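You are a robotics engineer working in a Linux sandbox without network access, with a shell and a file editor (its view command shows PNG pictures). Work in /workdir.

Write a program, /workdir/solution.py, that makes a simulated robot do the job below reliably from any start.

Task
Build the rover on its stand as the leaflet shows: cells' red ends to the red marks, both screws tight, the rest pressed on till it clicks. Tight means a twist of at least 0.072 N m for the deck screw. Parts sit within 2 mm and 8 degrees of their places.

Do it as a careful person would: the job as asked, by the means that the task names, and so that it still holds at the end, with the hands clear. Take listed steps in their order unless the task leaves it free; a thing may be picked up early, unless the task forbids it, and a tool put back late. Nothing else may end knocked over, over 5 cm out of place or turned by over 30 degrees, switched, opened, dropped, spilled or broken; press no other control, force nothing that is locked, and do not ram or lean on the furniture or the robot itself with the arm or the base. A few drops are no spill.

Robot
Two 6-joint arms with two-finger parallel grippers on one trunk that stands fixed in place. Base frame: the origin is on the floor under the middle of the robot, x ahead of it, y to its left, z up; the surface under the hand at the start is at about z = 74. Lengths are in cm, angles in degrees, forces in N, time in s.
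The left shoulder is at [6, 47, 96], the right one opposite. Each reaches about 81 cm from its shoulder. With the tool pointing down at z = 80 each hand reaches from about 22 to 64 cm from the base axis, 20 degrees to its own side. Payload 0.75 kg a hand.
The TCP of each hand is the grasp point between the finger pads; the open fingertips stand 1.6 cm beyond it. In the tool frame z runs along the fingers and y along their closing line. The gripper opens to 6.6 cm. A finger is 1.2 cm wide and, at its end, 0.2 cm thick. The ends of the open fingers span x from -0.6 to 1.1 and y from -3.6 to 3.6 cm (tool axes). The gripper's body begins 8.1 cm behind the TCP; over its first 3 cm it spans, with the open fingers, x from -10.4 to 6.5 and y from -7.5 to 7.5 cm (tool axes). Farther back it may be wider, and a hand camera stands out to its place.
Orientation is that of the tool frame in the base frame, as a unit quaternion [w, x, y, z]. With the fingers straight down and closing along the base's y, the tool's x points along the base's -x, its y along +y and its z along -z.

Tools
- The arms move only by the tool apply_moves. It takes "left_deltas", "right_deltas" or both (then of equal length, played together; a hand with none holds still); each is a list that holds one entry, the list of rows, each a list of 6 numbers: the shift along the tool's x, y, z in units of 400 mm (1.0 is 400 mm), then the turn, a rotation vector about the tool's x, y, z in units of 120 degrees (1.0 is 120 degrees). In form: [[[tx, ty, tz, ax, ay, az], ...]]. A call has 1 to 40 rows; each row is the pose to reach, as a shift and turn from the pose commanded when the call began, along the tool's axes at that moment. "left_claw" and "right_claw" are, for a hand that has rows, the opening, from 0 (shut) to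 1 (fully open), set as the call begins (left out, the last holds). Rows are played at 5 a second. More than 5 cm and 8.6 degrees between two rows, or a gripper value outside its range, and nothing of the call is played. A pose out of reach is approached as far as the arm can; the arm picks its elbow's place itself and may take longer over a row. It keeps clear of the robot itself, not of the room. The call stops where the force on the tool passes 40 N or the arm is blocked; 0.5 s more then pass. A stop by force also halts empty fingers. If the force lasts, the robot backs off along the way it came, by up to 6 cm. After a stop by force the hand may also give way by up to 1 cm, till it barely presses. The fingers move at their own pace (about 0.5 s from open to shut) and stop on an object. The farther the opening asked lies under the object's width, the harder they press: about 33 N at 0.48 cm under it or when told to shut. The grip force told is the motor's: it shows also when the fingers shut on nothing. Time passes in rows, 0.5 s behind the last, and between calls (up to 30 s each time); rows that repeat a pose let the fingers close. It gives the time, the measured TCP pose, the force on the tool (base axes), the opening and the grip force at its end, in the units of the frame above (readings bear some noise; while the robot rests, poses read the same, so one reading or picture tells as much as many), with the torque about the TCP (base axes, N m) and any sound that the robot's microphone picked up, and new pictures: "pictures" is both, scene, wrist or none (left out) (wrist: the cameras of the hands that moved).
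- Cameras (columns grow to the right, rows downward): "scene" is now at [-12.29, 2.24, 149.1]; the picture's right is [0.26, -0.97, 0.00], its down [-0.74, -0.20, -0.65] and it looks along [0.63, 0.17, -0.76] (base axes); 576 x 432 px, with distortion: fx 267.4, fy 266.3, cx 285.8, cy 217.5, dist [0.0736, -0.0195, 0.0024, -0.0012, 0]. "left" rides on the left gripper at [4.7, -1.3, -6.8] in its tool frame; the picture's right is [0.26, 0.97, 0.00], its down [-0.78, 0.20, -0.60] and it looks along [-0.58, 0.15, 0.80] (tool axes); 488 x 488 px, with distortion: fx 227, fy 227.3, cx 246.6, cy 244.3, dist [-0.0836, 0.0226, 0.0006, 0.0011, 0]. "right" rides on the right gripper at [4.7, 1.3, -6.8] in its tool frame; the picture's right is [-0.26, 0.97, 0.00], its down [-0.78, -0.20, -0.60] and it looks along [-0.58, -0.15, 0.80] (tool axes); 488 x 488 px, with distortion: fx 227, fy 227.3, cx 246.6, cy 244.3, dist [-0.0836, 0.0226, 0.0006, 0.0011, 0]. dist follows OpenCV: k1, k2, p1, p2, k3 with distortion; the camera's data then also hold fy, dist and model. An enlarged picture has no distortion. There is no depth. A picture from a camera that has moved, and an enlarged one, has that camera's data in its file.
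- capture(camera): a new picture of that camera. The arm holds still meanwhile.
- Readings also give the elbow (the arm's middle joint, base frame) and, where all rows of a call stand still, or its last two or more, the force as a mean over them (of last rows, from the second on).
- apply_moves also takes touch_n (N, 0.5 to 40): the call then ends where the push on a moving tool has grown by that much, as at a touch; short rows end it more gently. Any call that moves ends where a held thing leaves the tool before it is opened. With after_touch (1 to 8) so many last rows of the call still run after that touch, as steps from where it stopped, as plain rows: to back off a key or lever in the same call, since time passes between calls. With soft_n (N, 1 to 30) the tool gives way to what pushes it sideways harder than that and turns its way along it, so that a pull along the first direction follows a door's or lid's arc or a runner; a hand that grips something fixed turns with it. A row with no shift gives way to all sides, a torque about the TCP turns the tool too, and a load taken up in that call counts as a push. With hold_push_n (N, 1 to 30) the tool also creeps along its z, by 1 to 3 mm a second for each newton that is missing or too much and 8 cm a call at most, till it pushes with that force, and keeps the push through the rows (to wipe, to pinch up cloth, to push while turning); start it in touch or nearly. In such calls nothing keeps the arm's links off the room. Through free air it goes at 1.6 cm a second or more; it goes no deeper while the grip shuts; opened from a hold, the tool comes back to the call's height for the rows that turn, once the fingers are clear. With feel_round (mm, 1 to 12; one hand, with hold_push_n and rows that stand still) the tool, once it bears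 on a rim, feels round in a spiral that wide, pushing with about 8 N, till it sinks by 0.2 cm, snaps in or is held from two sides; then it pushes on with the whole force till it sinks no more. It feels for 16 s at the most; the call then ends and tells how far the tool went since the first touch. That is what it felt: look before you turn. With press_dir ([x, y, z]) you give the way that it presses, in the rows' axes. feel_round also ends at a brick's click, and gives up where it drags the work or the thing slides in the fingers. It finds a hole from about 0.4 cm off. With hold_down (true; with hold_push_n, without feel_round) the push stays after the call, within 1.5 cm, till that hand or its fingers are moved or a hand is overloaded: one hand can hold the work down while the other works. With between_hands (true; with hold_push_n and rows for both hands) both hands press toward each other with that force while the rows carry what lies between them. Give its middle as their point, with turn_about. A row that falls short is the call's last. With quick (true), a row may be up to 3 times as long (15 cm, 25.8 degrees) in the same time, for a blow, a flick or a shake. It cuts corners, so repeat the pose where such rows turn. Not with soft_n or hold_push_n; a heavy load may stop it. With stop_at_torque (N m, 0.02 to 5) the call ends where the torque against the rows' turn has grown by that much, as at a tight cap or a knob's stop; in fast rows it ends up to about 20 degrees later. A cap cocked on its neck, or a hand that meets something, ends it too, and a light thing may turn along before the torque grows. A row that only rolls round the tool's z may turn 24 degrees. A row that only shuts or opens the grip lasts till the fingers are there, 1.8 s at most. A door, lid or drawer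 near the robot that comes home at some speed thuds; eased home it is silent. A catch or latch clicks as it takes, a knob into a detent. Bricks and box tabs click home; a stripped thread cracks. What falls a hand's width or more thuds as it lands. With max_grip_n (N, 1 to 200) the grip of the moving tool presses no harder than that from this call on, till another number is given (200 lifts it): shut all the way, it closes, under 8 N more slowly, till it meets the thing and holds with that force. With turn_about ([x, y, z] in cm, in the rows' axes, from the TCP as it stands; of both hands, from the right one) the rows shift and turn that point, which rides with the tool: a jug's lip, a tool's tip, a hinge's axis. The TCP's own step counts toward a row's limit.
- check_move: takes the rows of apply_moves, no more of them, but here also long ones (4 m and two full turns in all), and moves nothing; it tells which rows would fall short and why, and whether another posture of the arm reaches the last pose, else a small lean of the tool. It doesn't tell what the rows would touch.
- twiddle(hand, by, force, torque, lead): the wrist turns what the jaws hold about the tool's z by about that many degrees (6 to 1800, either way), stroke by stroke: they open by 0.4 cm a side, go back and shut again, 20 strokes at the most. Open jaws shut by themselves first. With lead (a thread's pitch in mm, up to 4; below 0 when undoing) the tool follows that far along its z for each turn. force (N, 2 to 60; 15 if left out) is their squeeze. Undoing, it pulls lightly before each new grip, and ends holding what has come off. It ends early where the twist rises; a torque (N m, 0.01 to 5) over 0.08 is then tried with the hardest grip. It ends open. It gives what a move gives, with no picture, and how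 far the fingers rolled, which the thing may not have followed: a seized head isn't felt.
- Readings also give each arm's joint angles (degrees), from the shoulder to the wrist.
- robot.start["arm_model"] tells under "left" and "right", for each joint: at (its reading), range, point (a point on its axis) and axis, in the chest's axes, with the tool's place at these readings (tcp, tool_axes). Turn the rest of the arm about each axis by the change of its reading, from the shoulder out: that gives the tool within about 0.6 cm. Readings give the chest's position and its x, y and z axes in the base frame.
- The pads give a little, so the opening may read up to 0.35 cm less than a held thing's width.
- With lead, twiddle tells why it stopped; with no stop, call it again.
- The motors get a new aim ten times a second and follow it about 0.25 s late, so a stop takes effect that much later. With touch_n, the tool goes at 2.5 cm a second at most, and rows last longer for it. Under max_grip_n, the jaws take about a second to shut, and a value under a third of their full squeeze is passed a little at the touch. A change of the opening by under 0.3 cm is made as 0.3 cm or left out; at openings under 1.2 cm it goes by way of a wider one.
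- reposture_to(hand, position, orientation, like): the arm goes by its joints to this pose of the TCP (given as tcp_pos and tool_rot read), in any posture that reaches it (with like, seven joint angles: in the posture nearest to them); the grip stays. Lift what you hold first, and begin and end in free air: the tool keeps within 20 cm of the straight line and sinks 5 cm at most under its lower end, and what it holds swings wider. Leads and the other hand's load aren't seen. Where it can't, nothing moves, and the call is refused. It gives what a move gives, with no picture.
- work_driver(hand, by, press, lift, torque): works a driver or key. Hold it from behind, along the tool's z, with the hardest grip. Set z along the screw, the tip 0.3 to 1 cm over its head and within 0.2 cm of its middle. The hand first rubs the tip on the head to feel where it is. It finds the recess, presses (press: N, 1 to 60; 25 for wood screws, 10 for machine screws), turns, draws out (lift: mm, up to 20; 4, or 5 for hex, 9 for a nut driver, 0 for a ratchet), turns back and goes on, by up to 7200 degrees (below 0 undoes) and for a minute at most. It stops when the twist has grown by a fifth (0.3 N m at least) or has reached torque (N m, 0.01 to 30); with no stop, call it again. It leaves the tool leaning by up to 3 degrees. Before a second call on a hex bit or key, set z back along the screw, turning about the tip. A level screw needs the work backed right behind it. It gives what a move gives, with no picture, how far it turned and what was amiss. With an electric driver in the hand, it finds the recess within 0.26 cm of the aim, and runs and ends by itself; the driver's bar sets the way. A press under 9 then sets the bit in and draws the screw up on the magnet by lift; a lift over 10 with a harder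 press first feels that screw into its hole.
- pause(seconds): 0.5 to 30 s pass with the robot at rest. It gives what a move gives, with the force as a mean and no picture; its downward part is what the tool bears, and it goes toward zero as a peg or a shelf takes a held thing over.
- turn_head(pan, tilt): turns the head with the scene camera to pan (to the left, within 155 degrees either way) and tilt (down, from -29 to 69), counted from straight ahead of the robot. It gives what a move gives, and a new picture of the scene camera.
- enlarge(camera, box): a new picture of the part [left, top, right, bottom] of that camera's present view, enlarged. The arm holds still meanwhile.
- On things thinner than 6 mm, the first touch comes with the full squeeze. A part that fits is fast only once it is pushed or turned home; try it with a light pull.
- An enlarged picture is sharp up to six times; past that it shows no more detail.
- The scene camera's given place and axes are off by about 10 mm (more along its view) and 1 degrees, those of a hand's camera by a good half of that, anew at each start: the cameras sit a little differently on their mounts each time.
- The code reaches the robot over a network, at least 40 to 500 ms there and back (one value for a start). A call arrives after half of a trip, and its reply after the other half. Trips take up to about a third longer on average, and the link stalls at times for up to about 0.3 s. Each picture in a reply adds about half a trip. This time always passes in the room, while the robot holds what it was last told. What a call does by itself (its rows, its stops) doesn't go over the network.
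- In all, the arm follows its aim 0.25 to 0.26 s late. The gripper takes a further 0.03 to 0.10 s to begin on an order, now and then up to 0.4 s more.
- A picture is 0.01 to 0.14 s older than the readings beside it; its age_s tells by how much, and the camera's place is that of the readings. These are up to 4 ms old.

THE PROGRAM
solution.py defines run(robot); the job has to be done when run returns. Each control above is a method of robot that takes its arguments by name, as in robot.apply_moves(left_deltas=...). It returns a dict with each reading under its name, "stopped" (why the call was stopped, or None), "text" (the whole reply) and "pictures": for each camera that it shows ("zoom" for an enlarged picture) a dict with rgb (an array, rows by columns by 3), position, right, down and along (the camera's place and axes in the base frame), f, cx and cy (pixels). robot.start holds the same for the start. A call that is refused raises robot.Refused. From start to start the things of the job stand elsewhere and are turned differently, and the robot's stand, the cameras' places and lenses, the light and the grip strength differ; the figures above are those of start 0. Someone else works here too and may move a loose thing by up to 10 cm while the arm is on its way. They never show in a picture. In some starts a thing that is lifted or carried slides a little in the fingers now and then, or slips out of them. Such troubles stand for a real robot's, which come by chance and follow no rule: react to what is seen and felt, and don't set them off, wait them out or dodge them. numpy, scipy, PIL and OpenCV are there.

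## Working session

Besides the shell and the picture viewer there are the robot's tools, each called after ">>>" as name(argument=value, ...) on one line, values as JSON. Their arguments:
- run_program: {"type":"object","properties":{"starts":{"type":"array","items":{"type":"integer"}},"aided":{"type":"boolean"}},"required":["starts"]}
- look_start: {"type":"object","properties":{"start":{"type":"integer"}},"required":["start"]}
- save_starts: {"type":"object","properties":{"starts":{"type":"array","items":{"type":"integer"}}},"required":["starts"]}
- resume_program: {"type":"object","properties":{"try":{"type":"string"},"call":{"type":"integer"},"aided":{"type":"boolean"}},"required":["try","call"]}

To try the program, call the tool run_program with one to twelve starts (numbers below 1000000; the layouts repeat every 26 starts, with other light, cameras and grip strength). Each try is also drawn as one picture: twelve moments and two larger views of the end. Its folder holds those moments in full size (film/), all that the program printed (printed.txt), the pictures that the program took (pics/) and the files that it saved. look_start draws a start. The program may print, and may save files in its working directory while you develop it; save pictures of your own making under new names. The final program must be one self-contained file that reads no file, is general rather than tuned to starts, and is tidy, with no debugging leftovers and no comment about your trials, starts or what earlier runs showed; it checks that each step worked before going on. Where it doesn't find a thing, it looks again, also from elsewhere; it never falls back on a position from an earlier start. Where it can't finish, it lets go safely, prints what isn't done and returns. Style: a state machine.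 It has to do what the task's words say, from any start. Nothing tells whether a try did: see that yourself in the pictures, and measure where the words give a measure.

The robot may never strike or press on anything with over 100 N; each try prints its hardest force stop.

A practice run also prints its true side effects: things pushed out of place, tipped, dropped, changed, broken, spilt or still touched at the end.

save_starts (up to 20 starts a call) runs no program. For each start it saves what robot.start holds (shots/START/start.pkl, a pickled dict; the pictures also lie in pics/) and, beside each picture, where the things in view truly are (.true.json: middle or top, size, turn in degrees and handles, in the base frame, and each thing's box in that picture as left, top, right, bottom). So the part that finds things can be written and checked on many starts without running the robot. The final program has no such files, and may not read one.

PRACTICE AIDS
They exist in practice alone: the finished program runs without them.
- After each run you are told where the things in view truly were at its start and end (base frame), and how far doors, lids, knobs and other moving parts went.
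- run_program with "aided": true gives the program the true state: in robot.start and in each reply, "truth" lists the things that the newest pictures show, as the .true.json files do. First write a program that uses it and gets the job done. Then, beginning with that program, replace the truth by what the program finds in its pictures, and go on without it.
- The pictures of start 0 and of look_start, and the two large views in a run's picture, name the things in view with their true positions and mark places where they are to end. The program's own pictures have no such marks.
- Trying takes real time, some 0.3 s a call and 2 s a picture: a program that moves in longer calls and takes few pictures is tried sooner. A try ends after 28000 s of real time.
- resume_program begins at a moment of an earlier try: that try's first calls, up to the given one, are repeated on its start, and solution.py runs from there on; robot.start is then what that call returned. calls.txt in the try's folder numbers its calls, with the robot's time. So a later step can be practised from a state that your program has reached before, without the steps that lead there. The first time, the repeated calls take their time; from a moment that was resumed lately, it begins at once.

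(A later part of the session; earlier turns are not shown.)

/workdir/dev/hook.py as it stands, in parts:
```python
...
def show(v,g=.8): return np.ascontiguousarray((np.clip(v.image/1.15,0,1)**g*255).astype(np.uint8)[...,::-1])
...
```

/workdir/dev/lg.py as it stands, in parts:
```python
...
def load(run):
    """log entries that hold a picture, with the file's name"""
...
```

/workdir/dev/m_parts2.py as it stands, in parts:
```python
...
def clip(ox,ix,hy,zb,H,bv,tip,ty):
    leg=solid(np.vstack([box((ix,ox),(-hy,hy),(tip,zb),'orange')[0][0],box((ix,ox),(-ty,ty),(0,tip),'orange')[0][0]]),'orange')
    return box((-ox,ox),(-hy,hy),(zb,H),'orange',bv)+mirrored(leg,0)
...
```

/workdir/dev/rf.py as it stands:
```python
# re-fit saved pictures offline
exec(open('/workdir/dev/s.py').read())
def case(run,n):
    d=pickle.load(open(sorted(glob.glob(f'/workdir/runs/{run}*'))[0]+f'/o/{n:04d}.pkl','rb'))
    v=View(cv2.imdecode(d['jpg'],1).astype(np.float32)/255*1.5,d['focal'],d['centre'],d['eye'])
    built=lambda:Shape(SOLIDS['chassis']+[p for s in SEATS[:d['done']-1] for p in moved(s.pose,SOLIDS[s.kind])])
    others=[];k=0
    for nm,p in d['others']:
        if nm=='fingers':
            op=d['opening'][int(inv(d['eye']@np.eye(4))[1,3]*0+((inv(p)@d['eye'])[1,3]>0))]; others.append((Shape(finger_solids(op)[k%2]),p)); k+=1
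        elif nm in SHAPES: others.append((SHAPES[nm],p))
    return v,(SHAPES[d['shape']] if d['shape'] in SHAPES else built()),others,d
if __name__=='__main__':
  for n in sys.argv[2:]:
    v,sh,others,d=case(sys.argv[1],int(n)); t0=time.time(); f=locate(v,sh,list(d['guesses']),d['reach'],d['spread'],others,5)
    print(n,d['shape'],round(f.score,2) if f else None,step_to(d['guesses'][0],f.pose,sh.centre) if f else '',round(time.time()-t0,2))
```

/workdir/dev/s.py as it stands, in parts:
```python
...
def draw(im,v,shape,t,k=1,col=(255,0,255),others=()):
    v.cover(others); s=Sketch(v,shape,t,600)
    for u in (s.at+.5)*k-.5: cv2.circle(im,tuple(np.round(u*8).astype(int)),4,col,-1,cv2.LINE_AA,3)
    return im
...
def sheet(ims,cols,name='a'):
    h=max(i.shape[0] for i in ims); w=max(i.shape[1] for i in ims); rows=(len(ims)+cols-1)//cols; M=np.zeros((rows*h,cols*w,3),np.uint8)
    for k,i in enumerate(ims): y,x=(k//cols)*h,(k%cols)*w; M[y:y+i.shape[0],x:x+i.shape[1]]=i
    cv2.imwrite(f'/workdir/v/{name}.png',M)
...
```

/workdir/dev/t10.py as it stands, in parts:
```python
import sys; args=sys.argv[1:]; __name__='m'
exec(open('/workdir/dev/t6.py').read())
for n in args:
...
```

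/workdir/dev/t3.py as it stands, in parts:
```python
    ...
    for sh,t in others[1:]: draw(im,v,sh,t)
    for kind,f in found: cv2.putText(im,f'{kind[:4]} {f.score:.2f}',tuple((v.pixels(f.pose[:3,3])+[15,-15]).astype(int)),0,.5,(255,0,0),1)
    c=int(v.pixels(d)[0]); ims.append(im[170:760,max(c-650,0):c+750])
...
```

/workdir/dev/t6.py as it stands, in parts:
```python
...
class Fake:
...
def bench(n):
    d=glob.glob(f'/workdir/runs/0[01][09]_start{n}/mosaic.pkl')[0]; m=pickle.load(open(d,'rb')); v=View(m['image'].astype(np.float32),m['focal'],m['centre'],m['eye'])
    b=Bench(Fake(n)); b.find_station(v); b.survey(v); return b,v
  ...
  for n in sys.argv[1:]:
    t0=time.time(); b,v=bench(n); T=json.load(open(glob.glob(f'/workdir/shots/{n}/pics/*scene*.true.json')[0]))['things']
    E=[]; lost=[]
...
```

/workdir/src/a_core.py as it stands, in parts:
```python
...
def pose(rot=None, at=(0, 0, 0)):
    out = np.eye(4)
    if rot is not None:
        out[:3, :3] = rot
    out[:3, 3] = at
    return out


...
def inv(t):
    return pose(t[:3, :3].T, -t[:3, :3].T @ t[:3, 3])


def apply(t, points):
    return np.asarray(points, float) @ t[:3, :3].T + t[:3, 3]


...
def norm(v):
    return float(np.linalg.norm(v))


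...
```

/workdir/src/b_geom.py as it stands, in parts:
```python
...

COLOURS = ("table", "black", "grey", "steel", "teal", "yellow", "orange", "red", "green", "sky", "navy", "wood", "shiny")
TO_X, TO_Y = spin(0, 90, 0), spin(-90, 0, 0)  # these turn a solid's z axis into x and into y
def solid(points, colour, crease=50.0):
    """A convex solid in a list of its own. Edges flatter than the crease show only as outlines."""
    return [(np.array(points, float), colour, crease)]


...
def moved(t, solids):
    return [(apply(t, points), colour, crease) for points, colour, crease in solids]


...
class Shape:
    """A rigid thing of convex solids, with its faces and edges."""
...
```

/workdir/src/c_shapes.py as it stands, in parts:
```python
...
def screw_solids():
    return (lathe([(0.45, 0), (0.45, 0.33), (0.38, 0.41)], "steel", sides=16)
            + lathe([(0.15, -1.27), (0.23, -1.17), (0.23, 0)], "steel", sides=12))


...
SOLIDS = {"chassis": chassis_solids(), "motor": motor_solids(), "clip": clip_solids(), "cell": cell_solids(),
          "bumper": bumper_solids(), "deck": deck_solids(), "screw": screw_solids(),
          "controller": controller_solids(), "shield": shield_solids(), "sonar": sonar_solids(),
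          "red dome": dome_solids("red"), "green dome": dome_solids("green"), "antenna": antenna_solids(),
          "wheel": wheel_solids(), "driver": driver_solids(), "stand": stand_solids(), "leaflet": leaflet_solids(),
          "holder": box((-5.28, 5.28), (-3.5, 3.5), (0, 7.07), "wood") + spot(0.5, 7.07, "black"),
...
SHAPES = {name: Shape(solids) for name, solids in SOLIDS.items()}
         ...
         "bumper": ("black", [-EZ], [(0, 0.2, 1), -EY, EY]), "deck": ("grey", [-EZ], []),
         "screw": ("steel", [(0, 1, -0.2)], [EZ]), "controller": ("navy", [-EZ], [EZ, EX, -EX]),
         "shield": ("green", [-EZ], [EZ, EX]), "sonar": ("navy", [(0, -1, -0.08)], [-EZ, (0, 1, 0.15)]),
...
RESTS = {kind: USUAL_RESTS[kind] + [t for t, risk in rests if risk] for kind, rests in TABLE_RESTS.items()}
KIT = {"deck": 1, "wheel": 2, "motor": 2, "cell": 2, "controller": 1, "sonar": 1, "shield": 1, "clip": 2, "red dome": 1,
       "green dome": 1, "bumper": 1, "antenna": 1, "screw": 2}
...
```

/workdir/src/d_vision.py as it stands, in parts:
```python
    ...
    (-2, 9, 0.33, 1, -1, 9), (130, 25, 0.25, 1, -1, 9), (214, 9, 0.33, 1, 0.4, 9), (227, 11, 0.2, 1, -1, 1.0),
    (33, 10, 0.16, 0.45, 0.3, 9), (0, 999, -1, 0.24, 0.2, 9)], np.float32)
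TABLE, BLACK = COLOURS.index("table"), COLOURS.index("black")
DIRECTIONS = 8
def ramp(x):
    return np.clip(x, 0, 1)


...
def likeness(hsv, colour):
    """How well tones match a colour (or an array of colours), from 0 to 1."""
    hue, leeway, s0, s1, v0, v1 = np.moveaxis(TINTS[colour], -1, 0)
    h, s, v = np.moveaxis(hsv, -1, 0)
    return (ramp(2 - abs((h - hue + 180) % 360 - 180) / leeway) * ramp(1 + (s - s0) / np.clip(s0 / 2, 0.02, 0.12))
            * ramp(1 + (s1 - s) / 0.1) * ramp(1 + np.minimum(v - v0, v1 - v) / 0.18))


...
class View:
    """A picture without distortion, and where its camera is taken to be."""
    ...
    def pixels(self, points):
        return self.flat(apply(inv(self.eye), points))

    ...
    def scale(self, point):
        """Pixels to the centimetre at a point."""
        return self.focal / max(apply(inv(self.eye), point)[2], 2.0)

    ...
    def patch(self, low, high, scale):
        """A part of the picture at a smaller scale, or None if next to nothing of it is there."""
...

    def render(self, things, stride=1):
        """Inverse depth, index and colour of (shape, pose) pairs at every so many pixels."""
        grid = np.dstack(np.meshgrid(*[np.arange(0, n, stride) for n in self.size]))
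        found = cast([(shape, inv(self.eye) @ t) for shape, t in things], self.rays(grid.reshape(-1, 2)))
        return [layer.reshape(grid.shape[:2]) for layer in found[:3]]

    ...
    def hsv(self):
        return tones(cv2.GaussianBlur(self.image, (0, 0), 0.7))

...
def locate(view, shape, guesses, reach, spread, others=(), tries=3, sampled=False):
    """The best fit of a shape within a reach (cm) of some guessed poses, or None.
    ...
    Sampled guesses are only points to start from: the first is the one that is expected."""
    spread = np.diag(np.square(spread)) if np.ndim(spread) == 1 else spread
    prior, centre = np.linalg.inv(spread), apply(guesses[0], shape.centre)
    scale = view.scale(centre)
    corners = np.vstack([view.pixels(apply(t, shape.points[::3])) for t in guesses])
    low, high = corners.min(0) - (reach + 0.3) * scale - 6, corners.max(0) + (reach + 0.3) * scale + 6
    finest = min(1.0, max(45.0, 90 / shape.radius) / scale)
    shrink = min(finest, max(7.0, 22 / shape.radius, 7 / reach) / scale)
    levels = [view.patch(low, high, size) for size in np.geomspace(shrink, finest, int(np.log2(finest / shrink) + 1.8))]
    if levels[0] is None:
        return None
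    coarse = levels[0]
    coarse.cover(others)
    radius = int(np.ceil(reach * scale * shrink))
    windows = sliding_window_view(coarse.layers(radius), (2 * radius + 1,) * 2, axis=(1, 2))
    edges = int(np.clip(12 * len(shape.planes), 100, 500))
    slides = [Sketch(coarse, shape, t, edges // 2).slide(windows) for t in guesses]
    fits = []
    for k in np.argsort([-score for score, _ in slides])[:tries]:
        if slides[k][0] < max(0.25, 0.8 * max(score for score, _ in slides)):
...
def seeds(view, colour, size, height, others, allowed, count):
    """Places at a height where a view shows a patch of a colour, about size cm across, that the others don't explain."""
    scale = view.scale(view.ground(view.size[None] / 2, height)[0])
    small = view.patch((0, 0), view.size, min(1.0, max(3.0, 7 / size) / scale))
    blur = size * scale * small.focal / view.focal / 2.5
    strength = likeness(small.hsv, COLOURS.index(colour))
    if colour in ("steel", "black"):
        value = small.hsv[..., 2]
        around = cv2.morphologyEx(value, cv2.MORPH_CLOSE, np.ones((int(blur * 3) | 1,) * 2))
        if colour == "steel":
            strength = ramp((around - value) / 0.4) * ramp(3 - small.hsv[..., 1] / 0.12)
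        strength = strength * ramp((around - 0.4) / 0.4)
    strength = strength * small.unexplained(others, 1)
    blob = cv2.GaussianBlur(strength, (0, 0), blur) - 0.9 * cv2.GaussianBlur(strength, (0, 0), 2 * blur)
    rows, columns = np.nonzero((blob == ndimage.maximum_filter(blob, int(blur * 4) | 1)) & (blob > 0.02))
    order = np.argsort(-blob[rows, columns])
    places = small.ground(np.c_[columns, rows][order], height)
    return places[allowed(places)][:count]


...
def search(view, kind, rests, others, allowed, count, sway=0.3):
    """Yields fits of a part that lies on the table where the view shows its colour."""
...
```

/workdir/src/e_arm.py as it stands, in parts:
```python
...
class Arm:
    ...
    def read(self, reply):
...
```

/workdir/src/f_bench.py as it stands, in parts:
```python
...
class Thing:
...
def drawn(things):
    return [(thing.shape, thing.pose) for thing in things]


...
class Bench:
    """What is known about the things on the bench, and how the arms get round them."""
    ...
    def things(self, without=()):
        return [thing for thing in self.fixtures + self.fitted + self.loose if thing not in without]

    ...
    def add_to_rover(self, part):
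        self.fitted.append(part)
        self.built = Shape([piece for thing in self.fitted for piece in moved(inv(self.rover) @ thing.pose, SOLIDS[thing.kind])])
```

View /workdir/v/a.png

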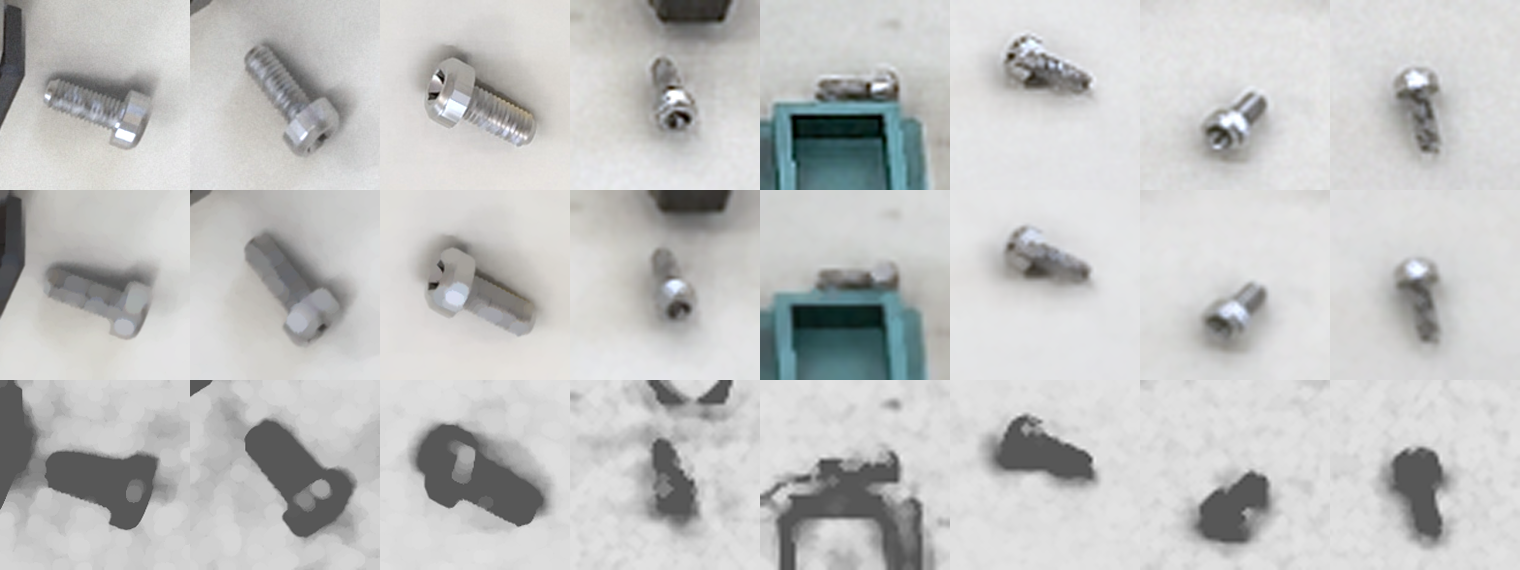

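```bash
cd /workdir && python3 - <<'E'
s=open('src/b_geom.py').read()
s=s.replace('"wood", "shiny")','"wood", "shiny",\n           "glitter")')
open('src/b_geom.py','w').write(s)
s=open('src/c_shapes.py').read()
s=s.replace('(0.38, 0.41)], "steel"','(0.38, 0.41)], "glitter"').replace('(0.23, 0)], "steel"','(0.23, 0)], "glitter"').replace('"screw": ("steel"','"screw": ("glitter"')
open('src/c_shapes.py','w').write(s)
s=open('src/d_vision.py').read()
s=s.replace('(0, 999, -1, 0.24, 0.2, 9)]','(0, 999, -1, 0.24, 0.2, 9), (300, 20, 0.35, 1, -1, 9)]')
s=s.replace('''TABLE, BLACK = COLOURS.index("table"), COLOURS.index("black")''','''BLACK, GLITTER = COLOURS.index("black"), COLOURS.index("glitter")''')
s=s.replace('''    def render(self''','''    def painted(self, scale):
        """The picture with a colour of their own on patches that glitter, as a screw does but not its shadow."""
        def disc(size):
            return cv2.getStructuringElement(cv2.MORPH_ELLIPSE, (int(size) | 1,) * 2)

        slope = np.hypot(*np.gradient(cv2.GaussianBlur(np.log(self.image.mean(2).clip(0.25, None)), (0, 0), 0.8)))
        mask = ramp(slope / max(3 * np.percentile(slope, 35), 0.014, 0.5 / scale) - 0.8)
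        mask = cv2.morphologyEx(mask * ramp(2.5 - self.hsv[..., 1] / 0.12), cv2.MORPH_CLOSE, disc(0.36 * scale))
        mask = cv2.morphologyEx(cv2.erode(mask, disc(3)), cv2.MORPH_OPEN, disc(max(0.26 * scale, 3)))[..., None]
        return View(self.image * (1 - mask) + mask * np.float32([0.7, 0.1, 0.7]), self.focal, self.centre, self.eye)

    def render(self''')
s=s.replace('''    levels = [view.patch(low, high, size) for size in np.geomspace(shrink, finest, int(np.log2(finest / shrink) + 1.8))]
    if levels[0] is None:
        return None
''','''    sizes = np.geomspace(shrink, finest, int(np.log2(finest / shrink) + 1.8))
    if view.patch(low, high, shrink) is None:
        return None
    if GLITTER in shape.colours:
        finest = min(finest, 60 / scale)
        fine = view.patch(low, high, finest).painted(scale * finest)
        levels = [fine.patch((0, 0), fine.size, size) for size in (min(shrink / finest, 1), 1)]
    else:
        levels = [view.patch(low, high, size) for size in sizes]
''')
old=s[s.index('    small = view.patch((0, 0), view.size, min(1.0, max(3.0'):s.index('    strength = strength * small.unexplained')]
new='''    view = view.painted(scale) if colour == "glitter" else view
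    small = view.patch((0, 0), view.size, min(1.0, max(3.0, 7 / size) / scale))
    blur = size * scale * small.focal / view.focal / 2.5
    strength = likeness(small.hsv, COLOURS.index(colour))
    if colour in ("glitter", "black"):
        around = cv2.morphologyEx(small.hsv[..., 2], cv2.MORPH_CLOSE, np.ones((int(blur * 3) | 1,) * 2))
        strength = strength * ramp((around - 0.4) / 0.4)
'''
s=s.replace(old,new)
open('src/d_vision.py','w').write(s)
s=open('src/f_bench.py').read()
s=s.replace('''        self.built = Shape([piece for thing in self.fitted for piece in moved(inv(self.rover) @ thing.pose, SOLIDS[thing.kind])])''','''        self.built = Shape([piece for thing in self.fitted if thing.kind != "screw"
                            for piece in moved(inv(self.rover) @ thing.pose, SOLIDS[thing.kind])])''')
open('src/f_bench.py','w').write(s)
E
cat > dev/t11.py <<'E'
__name__='m'; exec(open('/workdir/dev/rf.py').read()); exec(open('/workdir/dev/t6.py').read())
ims=[]; sh=SHAPES['screw']
def add(v,f,c):
    sc=v.scale(c); u=v.pixels(c); p=v.patch(u-1.7*sc,u+1.7*sc,min(1,60/sc)); k=190/p.size[0]; a=cv2.resize(show(p),None,fx=k,fy=k,interpolation=cv2.INTER_CUBIC)
    if f: draw(a,p,sh,f.pose,k); cv2.putText(a,f'{f.score:.2f}',(2,14),0,.5,(255,0,0))
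    ims.append([a[:190,:190],cv2.resize(show(p.painted(p.scale(c))),(190,190))])
for r,n in (('013',30),('013',37),('015_start2',37),('015_start2',15),('015_start1',15),('015_start1',37)):
    v,_,o,d=case(r,n); f=locate(v,sh,list(d['guesses']),d['reach'],d['spread'],o,5); add(v,f,apply(f.pose if f else d['pose'],sh.centre))
for n in range(13):
    b,v=bench(n); T=json.load(open(glob.glob(f'/workdir/shots/{n}/pics/*scene*.true.json')[0]))['things']
    off=np.median([min([x.centre-t['centre'] for x in b.loose],key=norm) for t in T],0); S=[x for x in b.loose if x.kind=='screw']; b.loose=[x for x in b.loose if x not in S]
    F=sorted(search(v,'screw',RESTS['screw'],drawn(b.things()),b.allowed,16),key=lambda f:-f.score); tr=[t['centre']+off for t in T if 'screw' in t['name']]
    print(n,len(tr),len(S),[(round(f.score,2),int(any(norm(f.pose[:2,3]-t[:2])<1.7 for t in tr))) for f in F[:4]])
    if n in(1,2,4): [add(v,f,f.pose[:3,3]) for f in F[:3 if n<4 else 4]]
sheet([i[k] for r in (0,8) for k in range(2) for i in ims[r:r+8]],8)
E
python3 dev/t11.py
```

```text
Traceback (most recent call last):
  File "/workdir/dev/t11.py", line 10, in <module>
    b,v=bench(n); T=json.load(open(glob.glob(f'/workdir/shots/{n}/pics/*scene*.true.json')[0]))['things']
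        ~~~~~^^^
  File "<string>", line 6, in bench
  File "/workdir/src/f_bench.py", line 161, in survey
    self.find_parts(view, kind, self.missing(kind), rests[kind], least)
    ~~~~~~~~~~~~~~~^^^^^^^^^^^^^^^^^^^^^^^^^^^^^^^^^^^^^^^^^^^^^^^^^^^^
  File "/workdir/src/f_bench.py", line 132, in find_parts
    for fit in search(view, kind, rests, drawn(self.things()) + list(hiding), self.allowed, count + 14, sway):
               ~~~~~~^^^^^^^^^^^^^^^^^^^^^^^^^^^^^^^^^^^^^^^^^^^^^^^^^^^^^^^^^^^^^^^^^^^^^^^^^^^^^^^^^^^^^^^^
  File "/workdir/src/d_vision.py", line 345, in search
    for place in seeds(view, LOOKS[kind][0], size, height, others, allowed, count):
                 ~~~~~^^^^^^^^^^^^^^^^^^^^^^^^^^^^^^^^^^^^^^^^^^^^^^^^^^^^^^^^^^^^
  File "/workdir/src/d_vision.py", line 322, in seeds
    strength = likeness(small.hsv, COLOURS.index(colour))
                        ^^^^^^^^^
  File "/workdir/src/d_vision.py", line 126, in hsv
    return tones(cv2.GaussianBlur(self.image, (0, 0), 0.7))
  File "/workdir/src/d_vision.py", line 20, in tones
    hsv = cv2.cvtColor(np.maximum(image, 0), cv2.COLOR_RGB2HSV)
cv2.error: OpenCV(4.12.0) /io/opencv/modules/imgproc/src/color.simd_helpers.hpp:94: error: (-2:Unspecified error) in function 'cv::impl::{anonymous}::CvtHelper<VScn, VDcn, VDepth, sizePolicy>::CvtHelper(cv::InputArray, cv::OutputArray, int) [with VScn = cv::impl::{anonymous}::Set<3, 4>; VDcn = cv::impl::{anonymous}::Set<3>; VDepth = cv::impl::{anonymous}::Set<0, 5>; cv::impl::{anonymous}::SizePolicy sizePolicy = cv::impl::<unnamed>::NONE; cv::InputArray = const cv::_InputArray&; cv::OutputArray = const cv::_OutputArray&]'
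> Unsupported depth of input image:
>     'VDepth::contains(depth)'
> where
>     'depth' is 6 (CV_64F)
```

View /workdir/v/a.png

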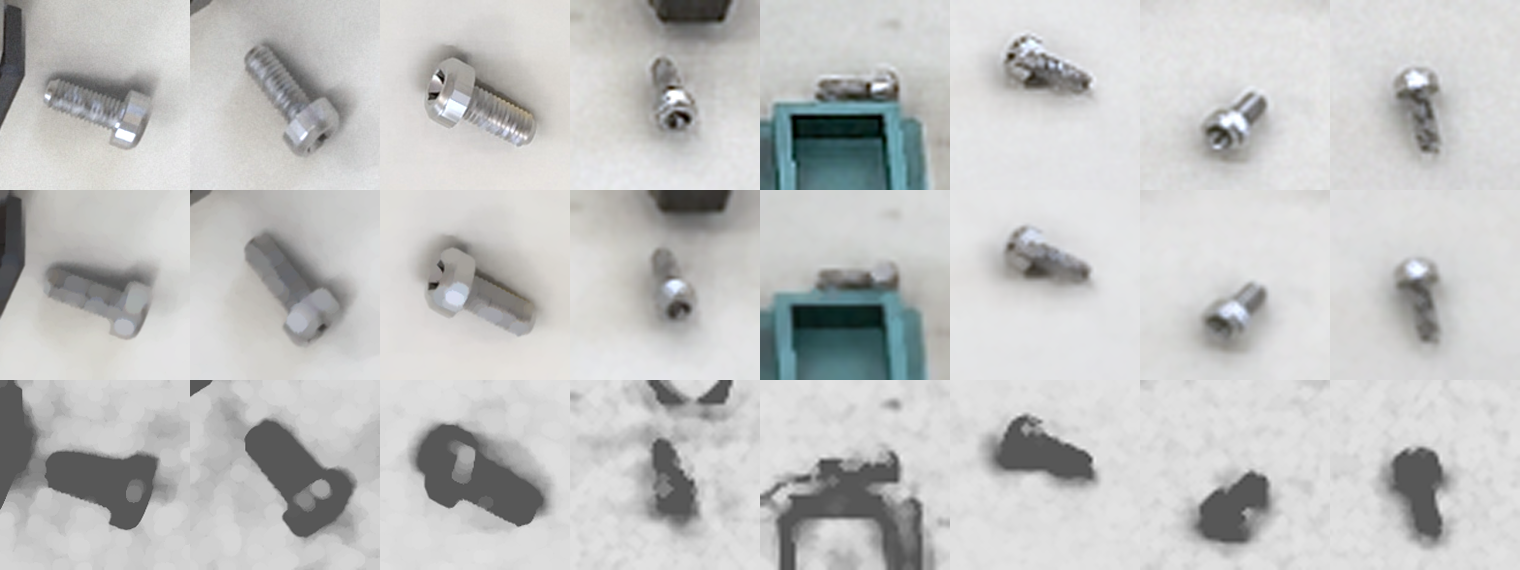

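```bash
cd /workdir && sed -i 's/return View(self.image \* (1 - mask) + mask \* np.float32(\[0.7, 0.1, 0.7\]), self.focal/return View(np.float32(self.image * (1 - mask) + mask * [0.7, 0.1, 0.7]), self.focal/' src/d_vision.py && timeout 560 python3 dev/t11.py 2>&1 | tail -15 | cut -c1-200
```

```text
0 2 2 [(0.88, 0), (0.75, 0), (0.73, 0), (0.73, 0)]
1 2 2 [(0.9, 0), (0.81, 0), (0.8, 0), (0.79, 0)]
2 1 2 [(0.76, 0), (0.76, 0), (0.75, 0), (0.75, 0)]
3 2 2 [(0.94, 0), (0.76, 0), (0.74, 0), (0.74, 1)]
4 2 2 [(0.81, 0), (0.81, 0), (0.76, 1), (0.76, 0)]
5 2 2 [(0.76, 0), (0.72, 0), (0.71, 0), (0.71, 0)]
6 2 2 [(0.83, 0), (0.81, 0), (0.8, 0), (0.77, 0)]
7 2 2 [(0.77, 0), (0.75, 0), (0.71, 0), (0.71, 0)]
8 2 2 [(0.76, 0), (0.7, 0), (0.7, 0), (0.69, 0)]
9 1 2 [(0.79, 0), (0.76, 0), (0.72, 0), (0.72, 0)]
10 1 2 [(0.82, 0), (0.76, 0), (0.75, 0), (0.75, 0)]
11 1 2 [(0.88, 0), (0.84, 0), (0.74, 0), (0.73, 0)]
12 2 2 [(0.8, 0), (0.74, 0), (0.73, 0), (0.72, 0)]
```

View /workdir/v/a.png

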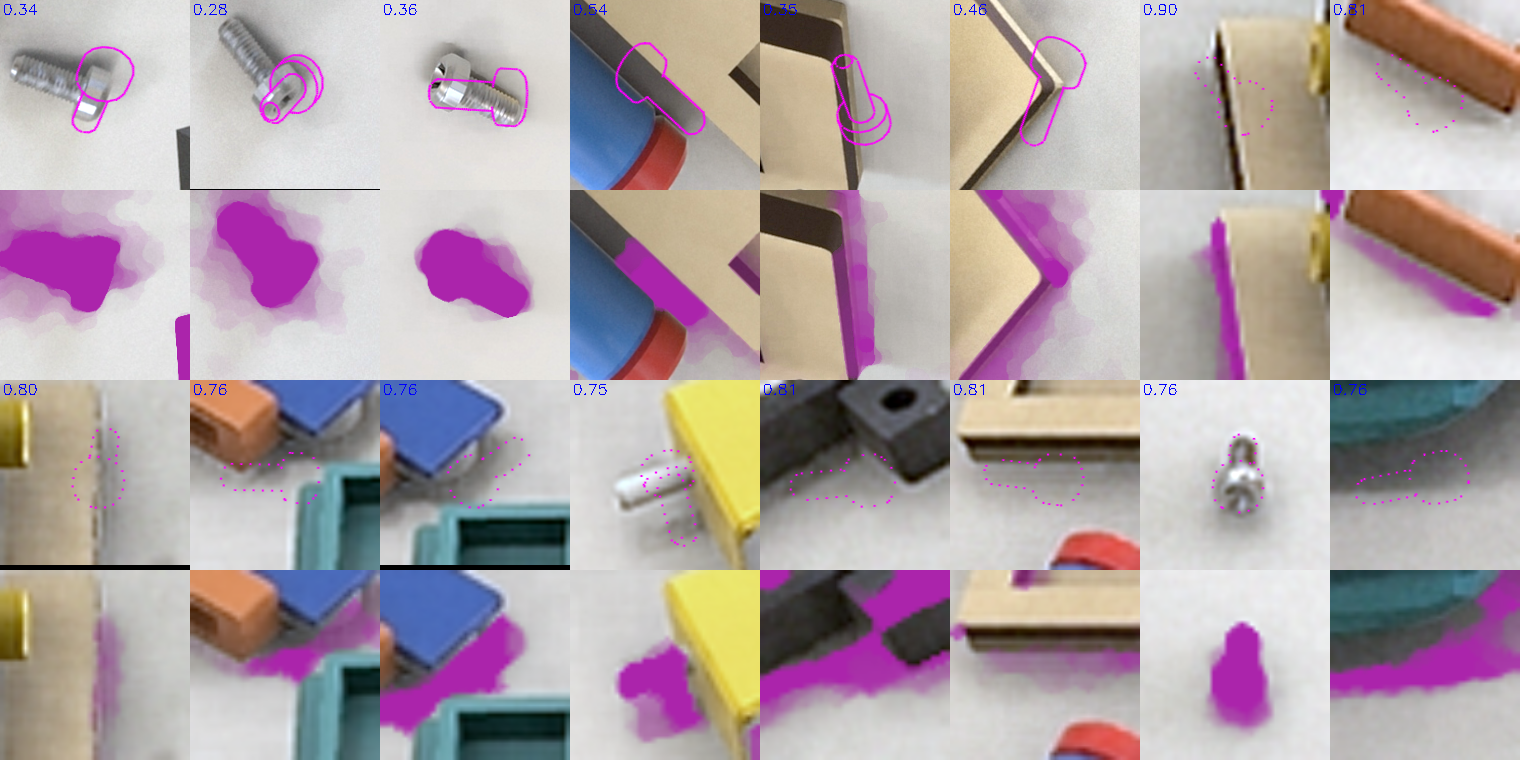

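```bash
cd /workdir && python3 - <<'E'
s=open('src/d_vision.py').read()
a=s.index('        slope = np.hypot(*np.gradient(cv2.GaussianBlur(np.log'); b=s.index('        return View(np.float32(self.image * (1 - mask)')
s=s[:a]+'''        def closed(image, size):
            return cv2.morphologyEx(image, cv2.MORPH_CLOSE, disc(max(size * scale, 3)))

        value = cv2.GaussianBlur(self.image.mean(2), (0, 0), 0.7)
        ridges = closed(value, 0.36) + closed(-value, 0.36)
        mask = ramp((ridges - 2 * np.median(ridges) - 0.02) / 0.06) * ramp(2.5 - self.hsv[..., 1] / 0.1)
        mask = -closed(-closed(mask, 0.3), 0.28)[..., None]
'''+s[b:]
open('src/d_vision.py','w').write(s)
s=open('dev/t11.py').read()
s=s.replace("b,v=bench(n);","b,v=cached(n);")
s=s.replace("ims=[];","""def cached(n):
    f=f'/tmp/b{n}.pkl'
    if not os.path.exists(f):
        b,v=bench(n); pickle.dump(([(t.kind,t.pose,None if t.kind!='lump' else t.shape.points) for t in b.things()],v.image,v.focal,v.centre,v.eye),open(f,'wb'))
    L,*V=pickle.load(open(f,'rb')); b=Bench(Fake(n)); b.fixtures=[]
    for k,p,pts in L: (b.loose if k in KIT else b.fixtures).append(Thing(k,p,Shape(solid(pts,'wood')) if k=='lump' else None))
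    return b,View(*V)
import os
ims=[];""",1)
open('dev/t11.py','w').write(s)
E
timeout 560 python3 dev/t11.py 2>&1 | tail -15 | cut -c1-200
```

```text
0 2 2 [(0.92, 0), (0.88, 0), (0.8, 0), (0.78, 0)]
1 2 2 [(0.88, 0), (0.88, 1), (0.86, 0), (0.84, 1)]
2 1 2 [(0.9, 0), (0.88, 0), (0.88, 0), (0.87, 0)]
3 2 2 [(0.8, 0), (0.79, 1), (0.76, 0), (0.74, 0)]
4 2 2 [(0.86, 0), (0.8, 0), (0.79, 1), (0.78, 0)]
5 2 2 [(0.88, 0), (0.83, 1), (0.81, 0), (0.79, 0)]
6 2 2 [(0.87, 0), (0.85, 1), (0.82, 1), (0.81, 0)]
7 2 2 [(0.79, 1), (0.61, 1), (0.33, 0), (0.19, 0)]
8 2 2 [(0.87, 1), (0.79, 1), (0.72, 0), (0.6, 0)]
9 1 2 [(0.9, 0), (0.85, 0), (0.81, 0), (0.78, 0)]
10 1 2 [(0.81, 0), (0.78, 0), (0.76, 1), (0.28, 0)]
11 1 2 [(0.81, 1), (0.79, 0), (0.76, 0), (0.74, 0)]
12 2 2 [(0.79, 0), (0.78, 1), (0.78, 1), (0.73, 0)]
```

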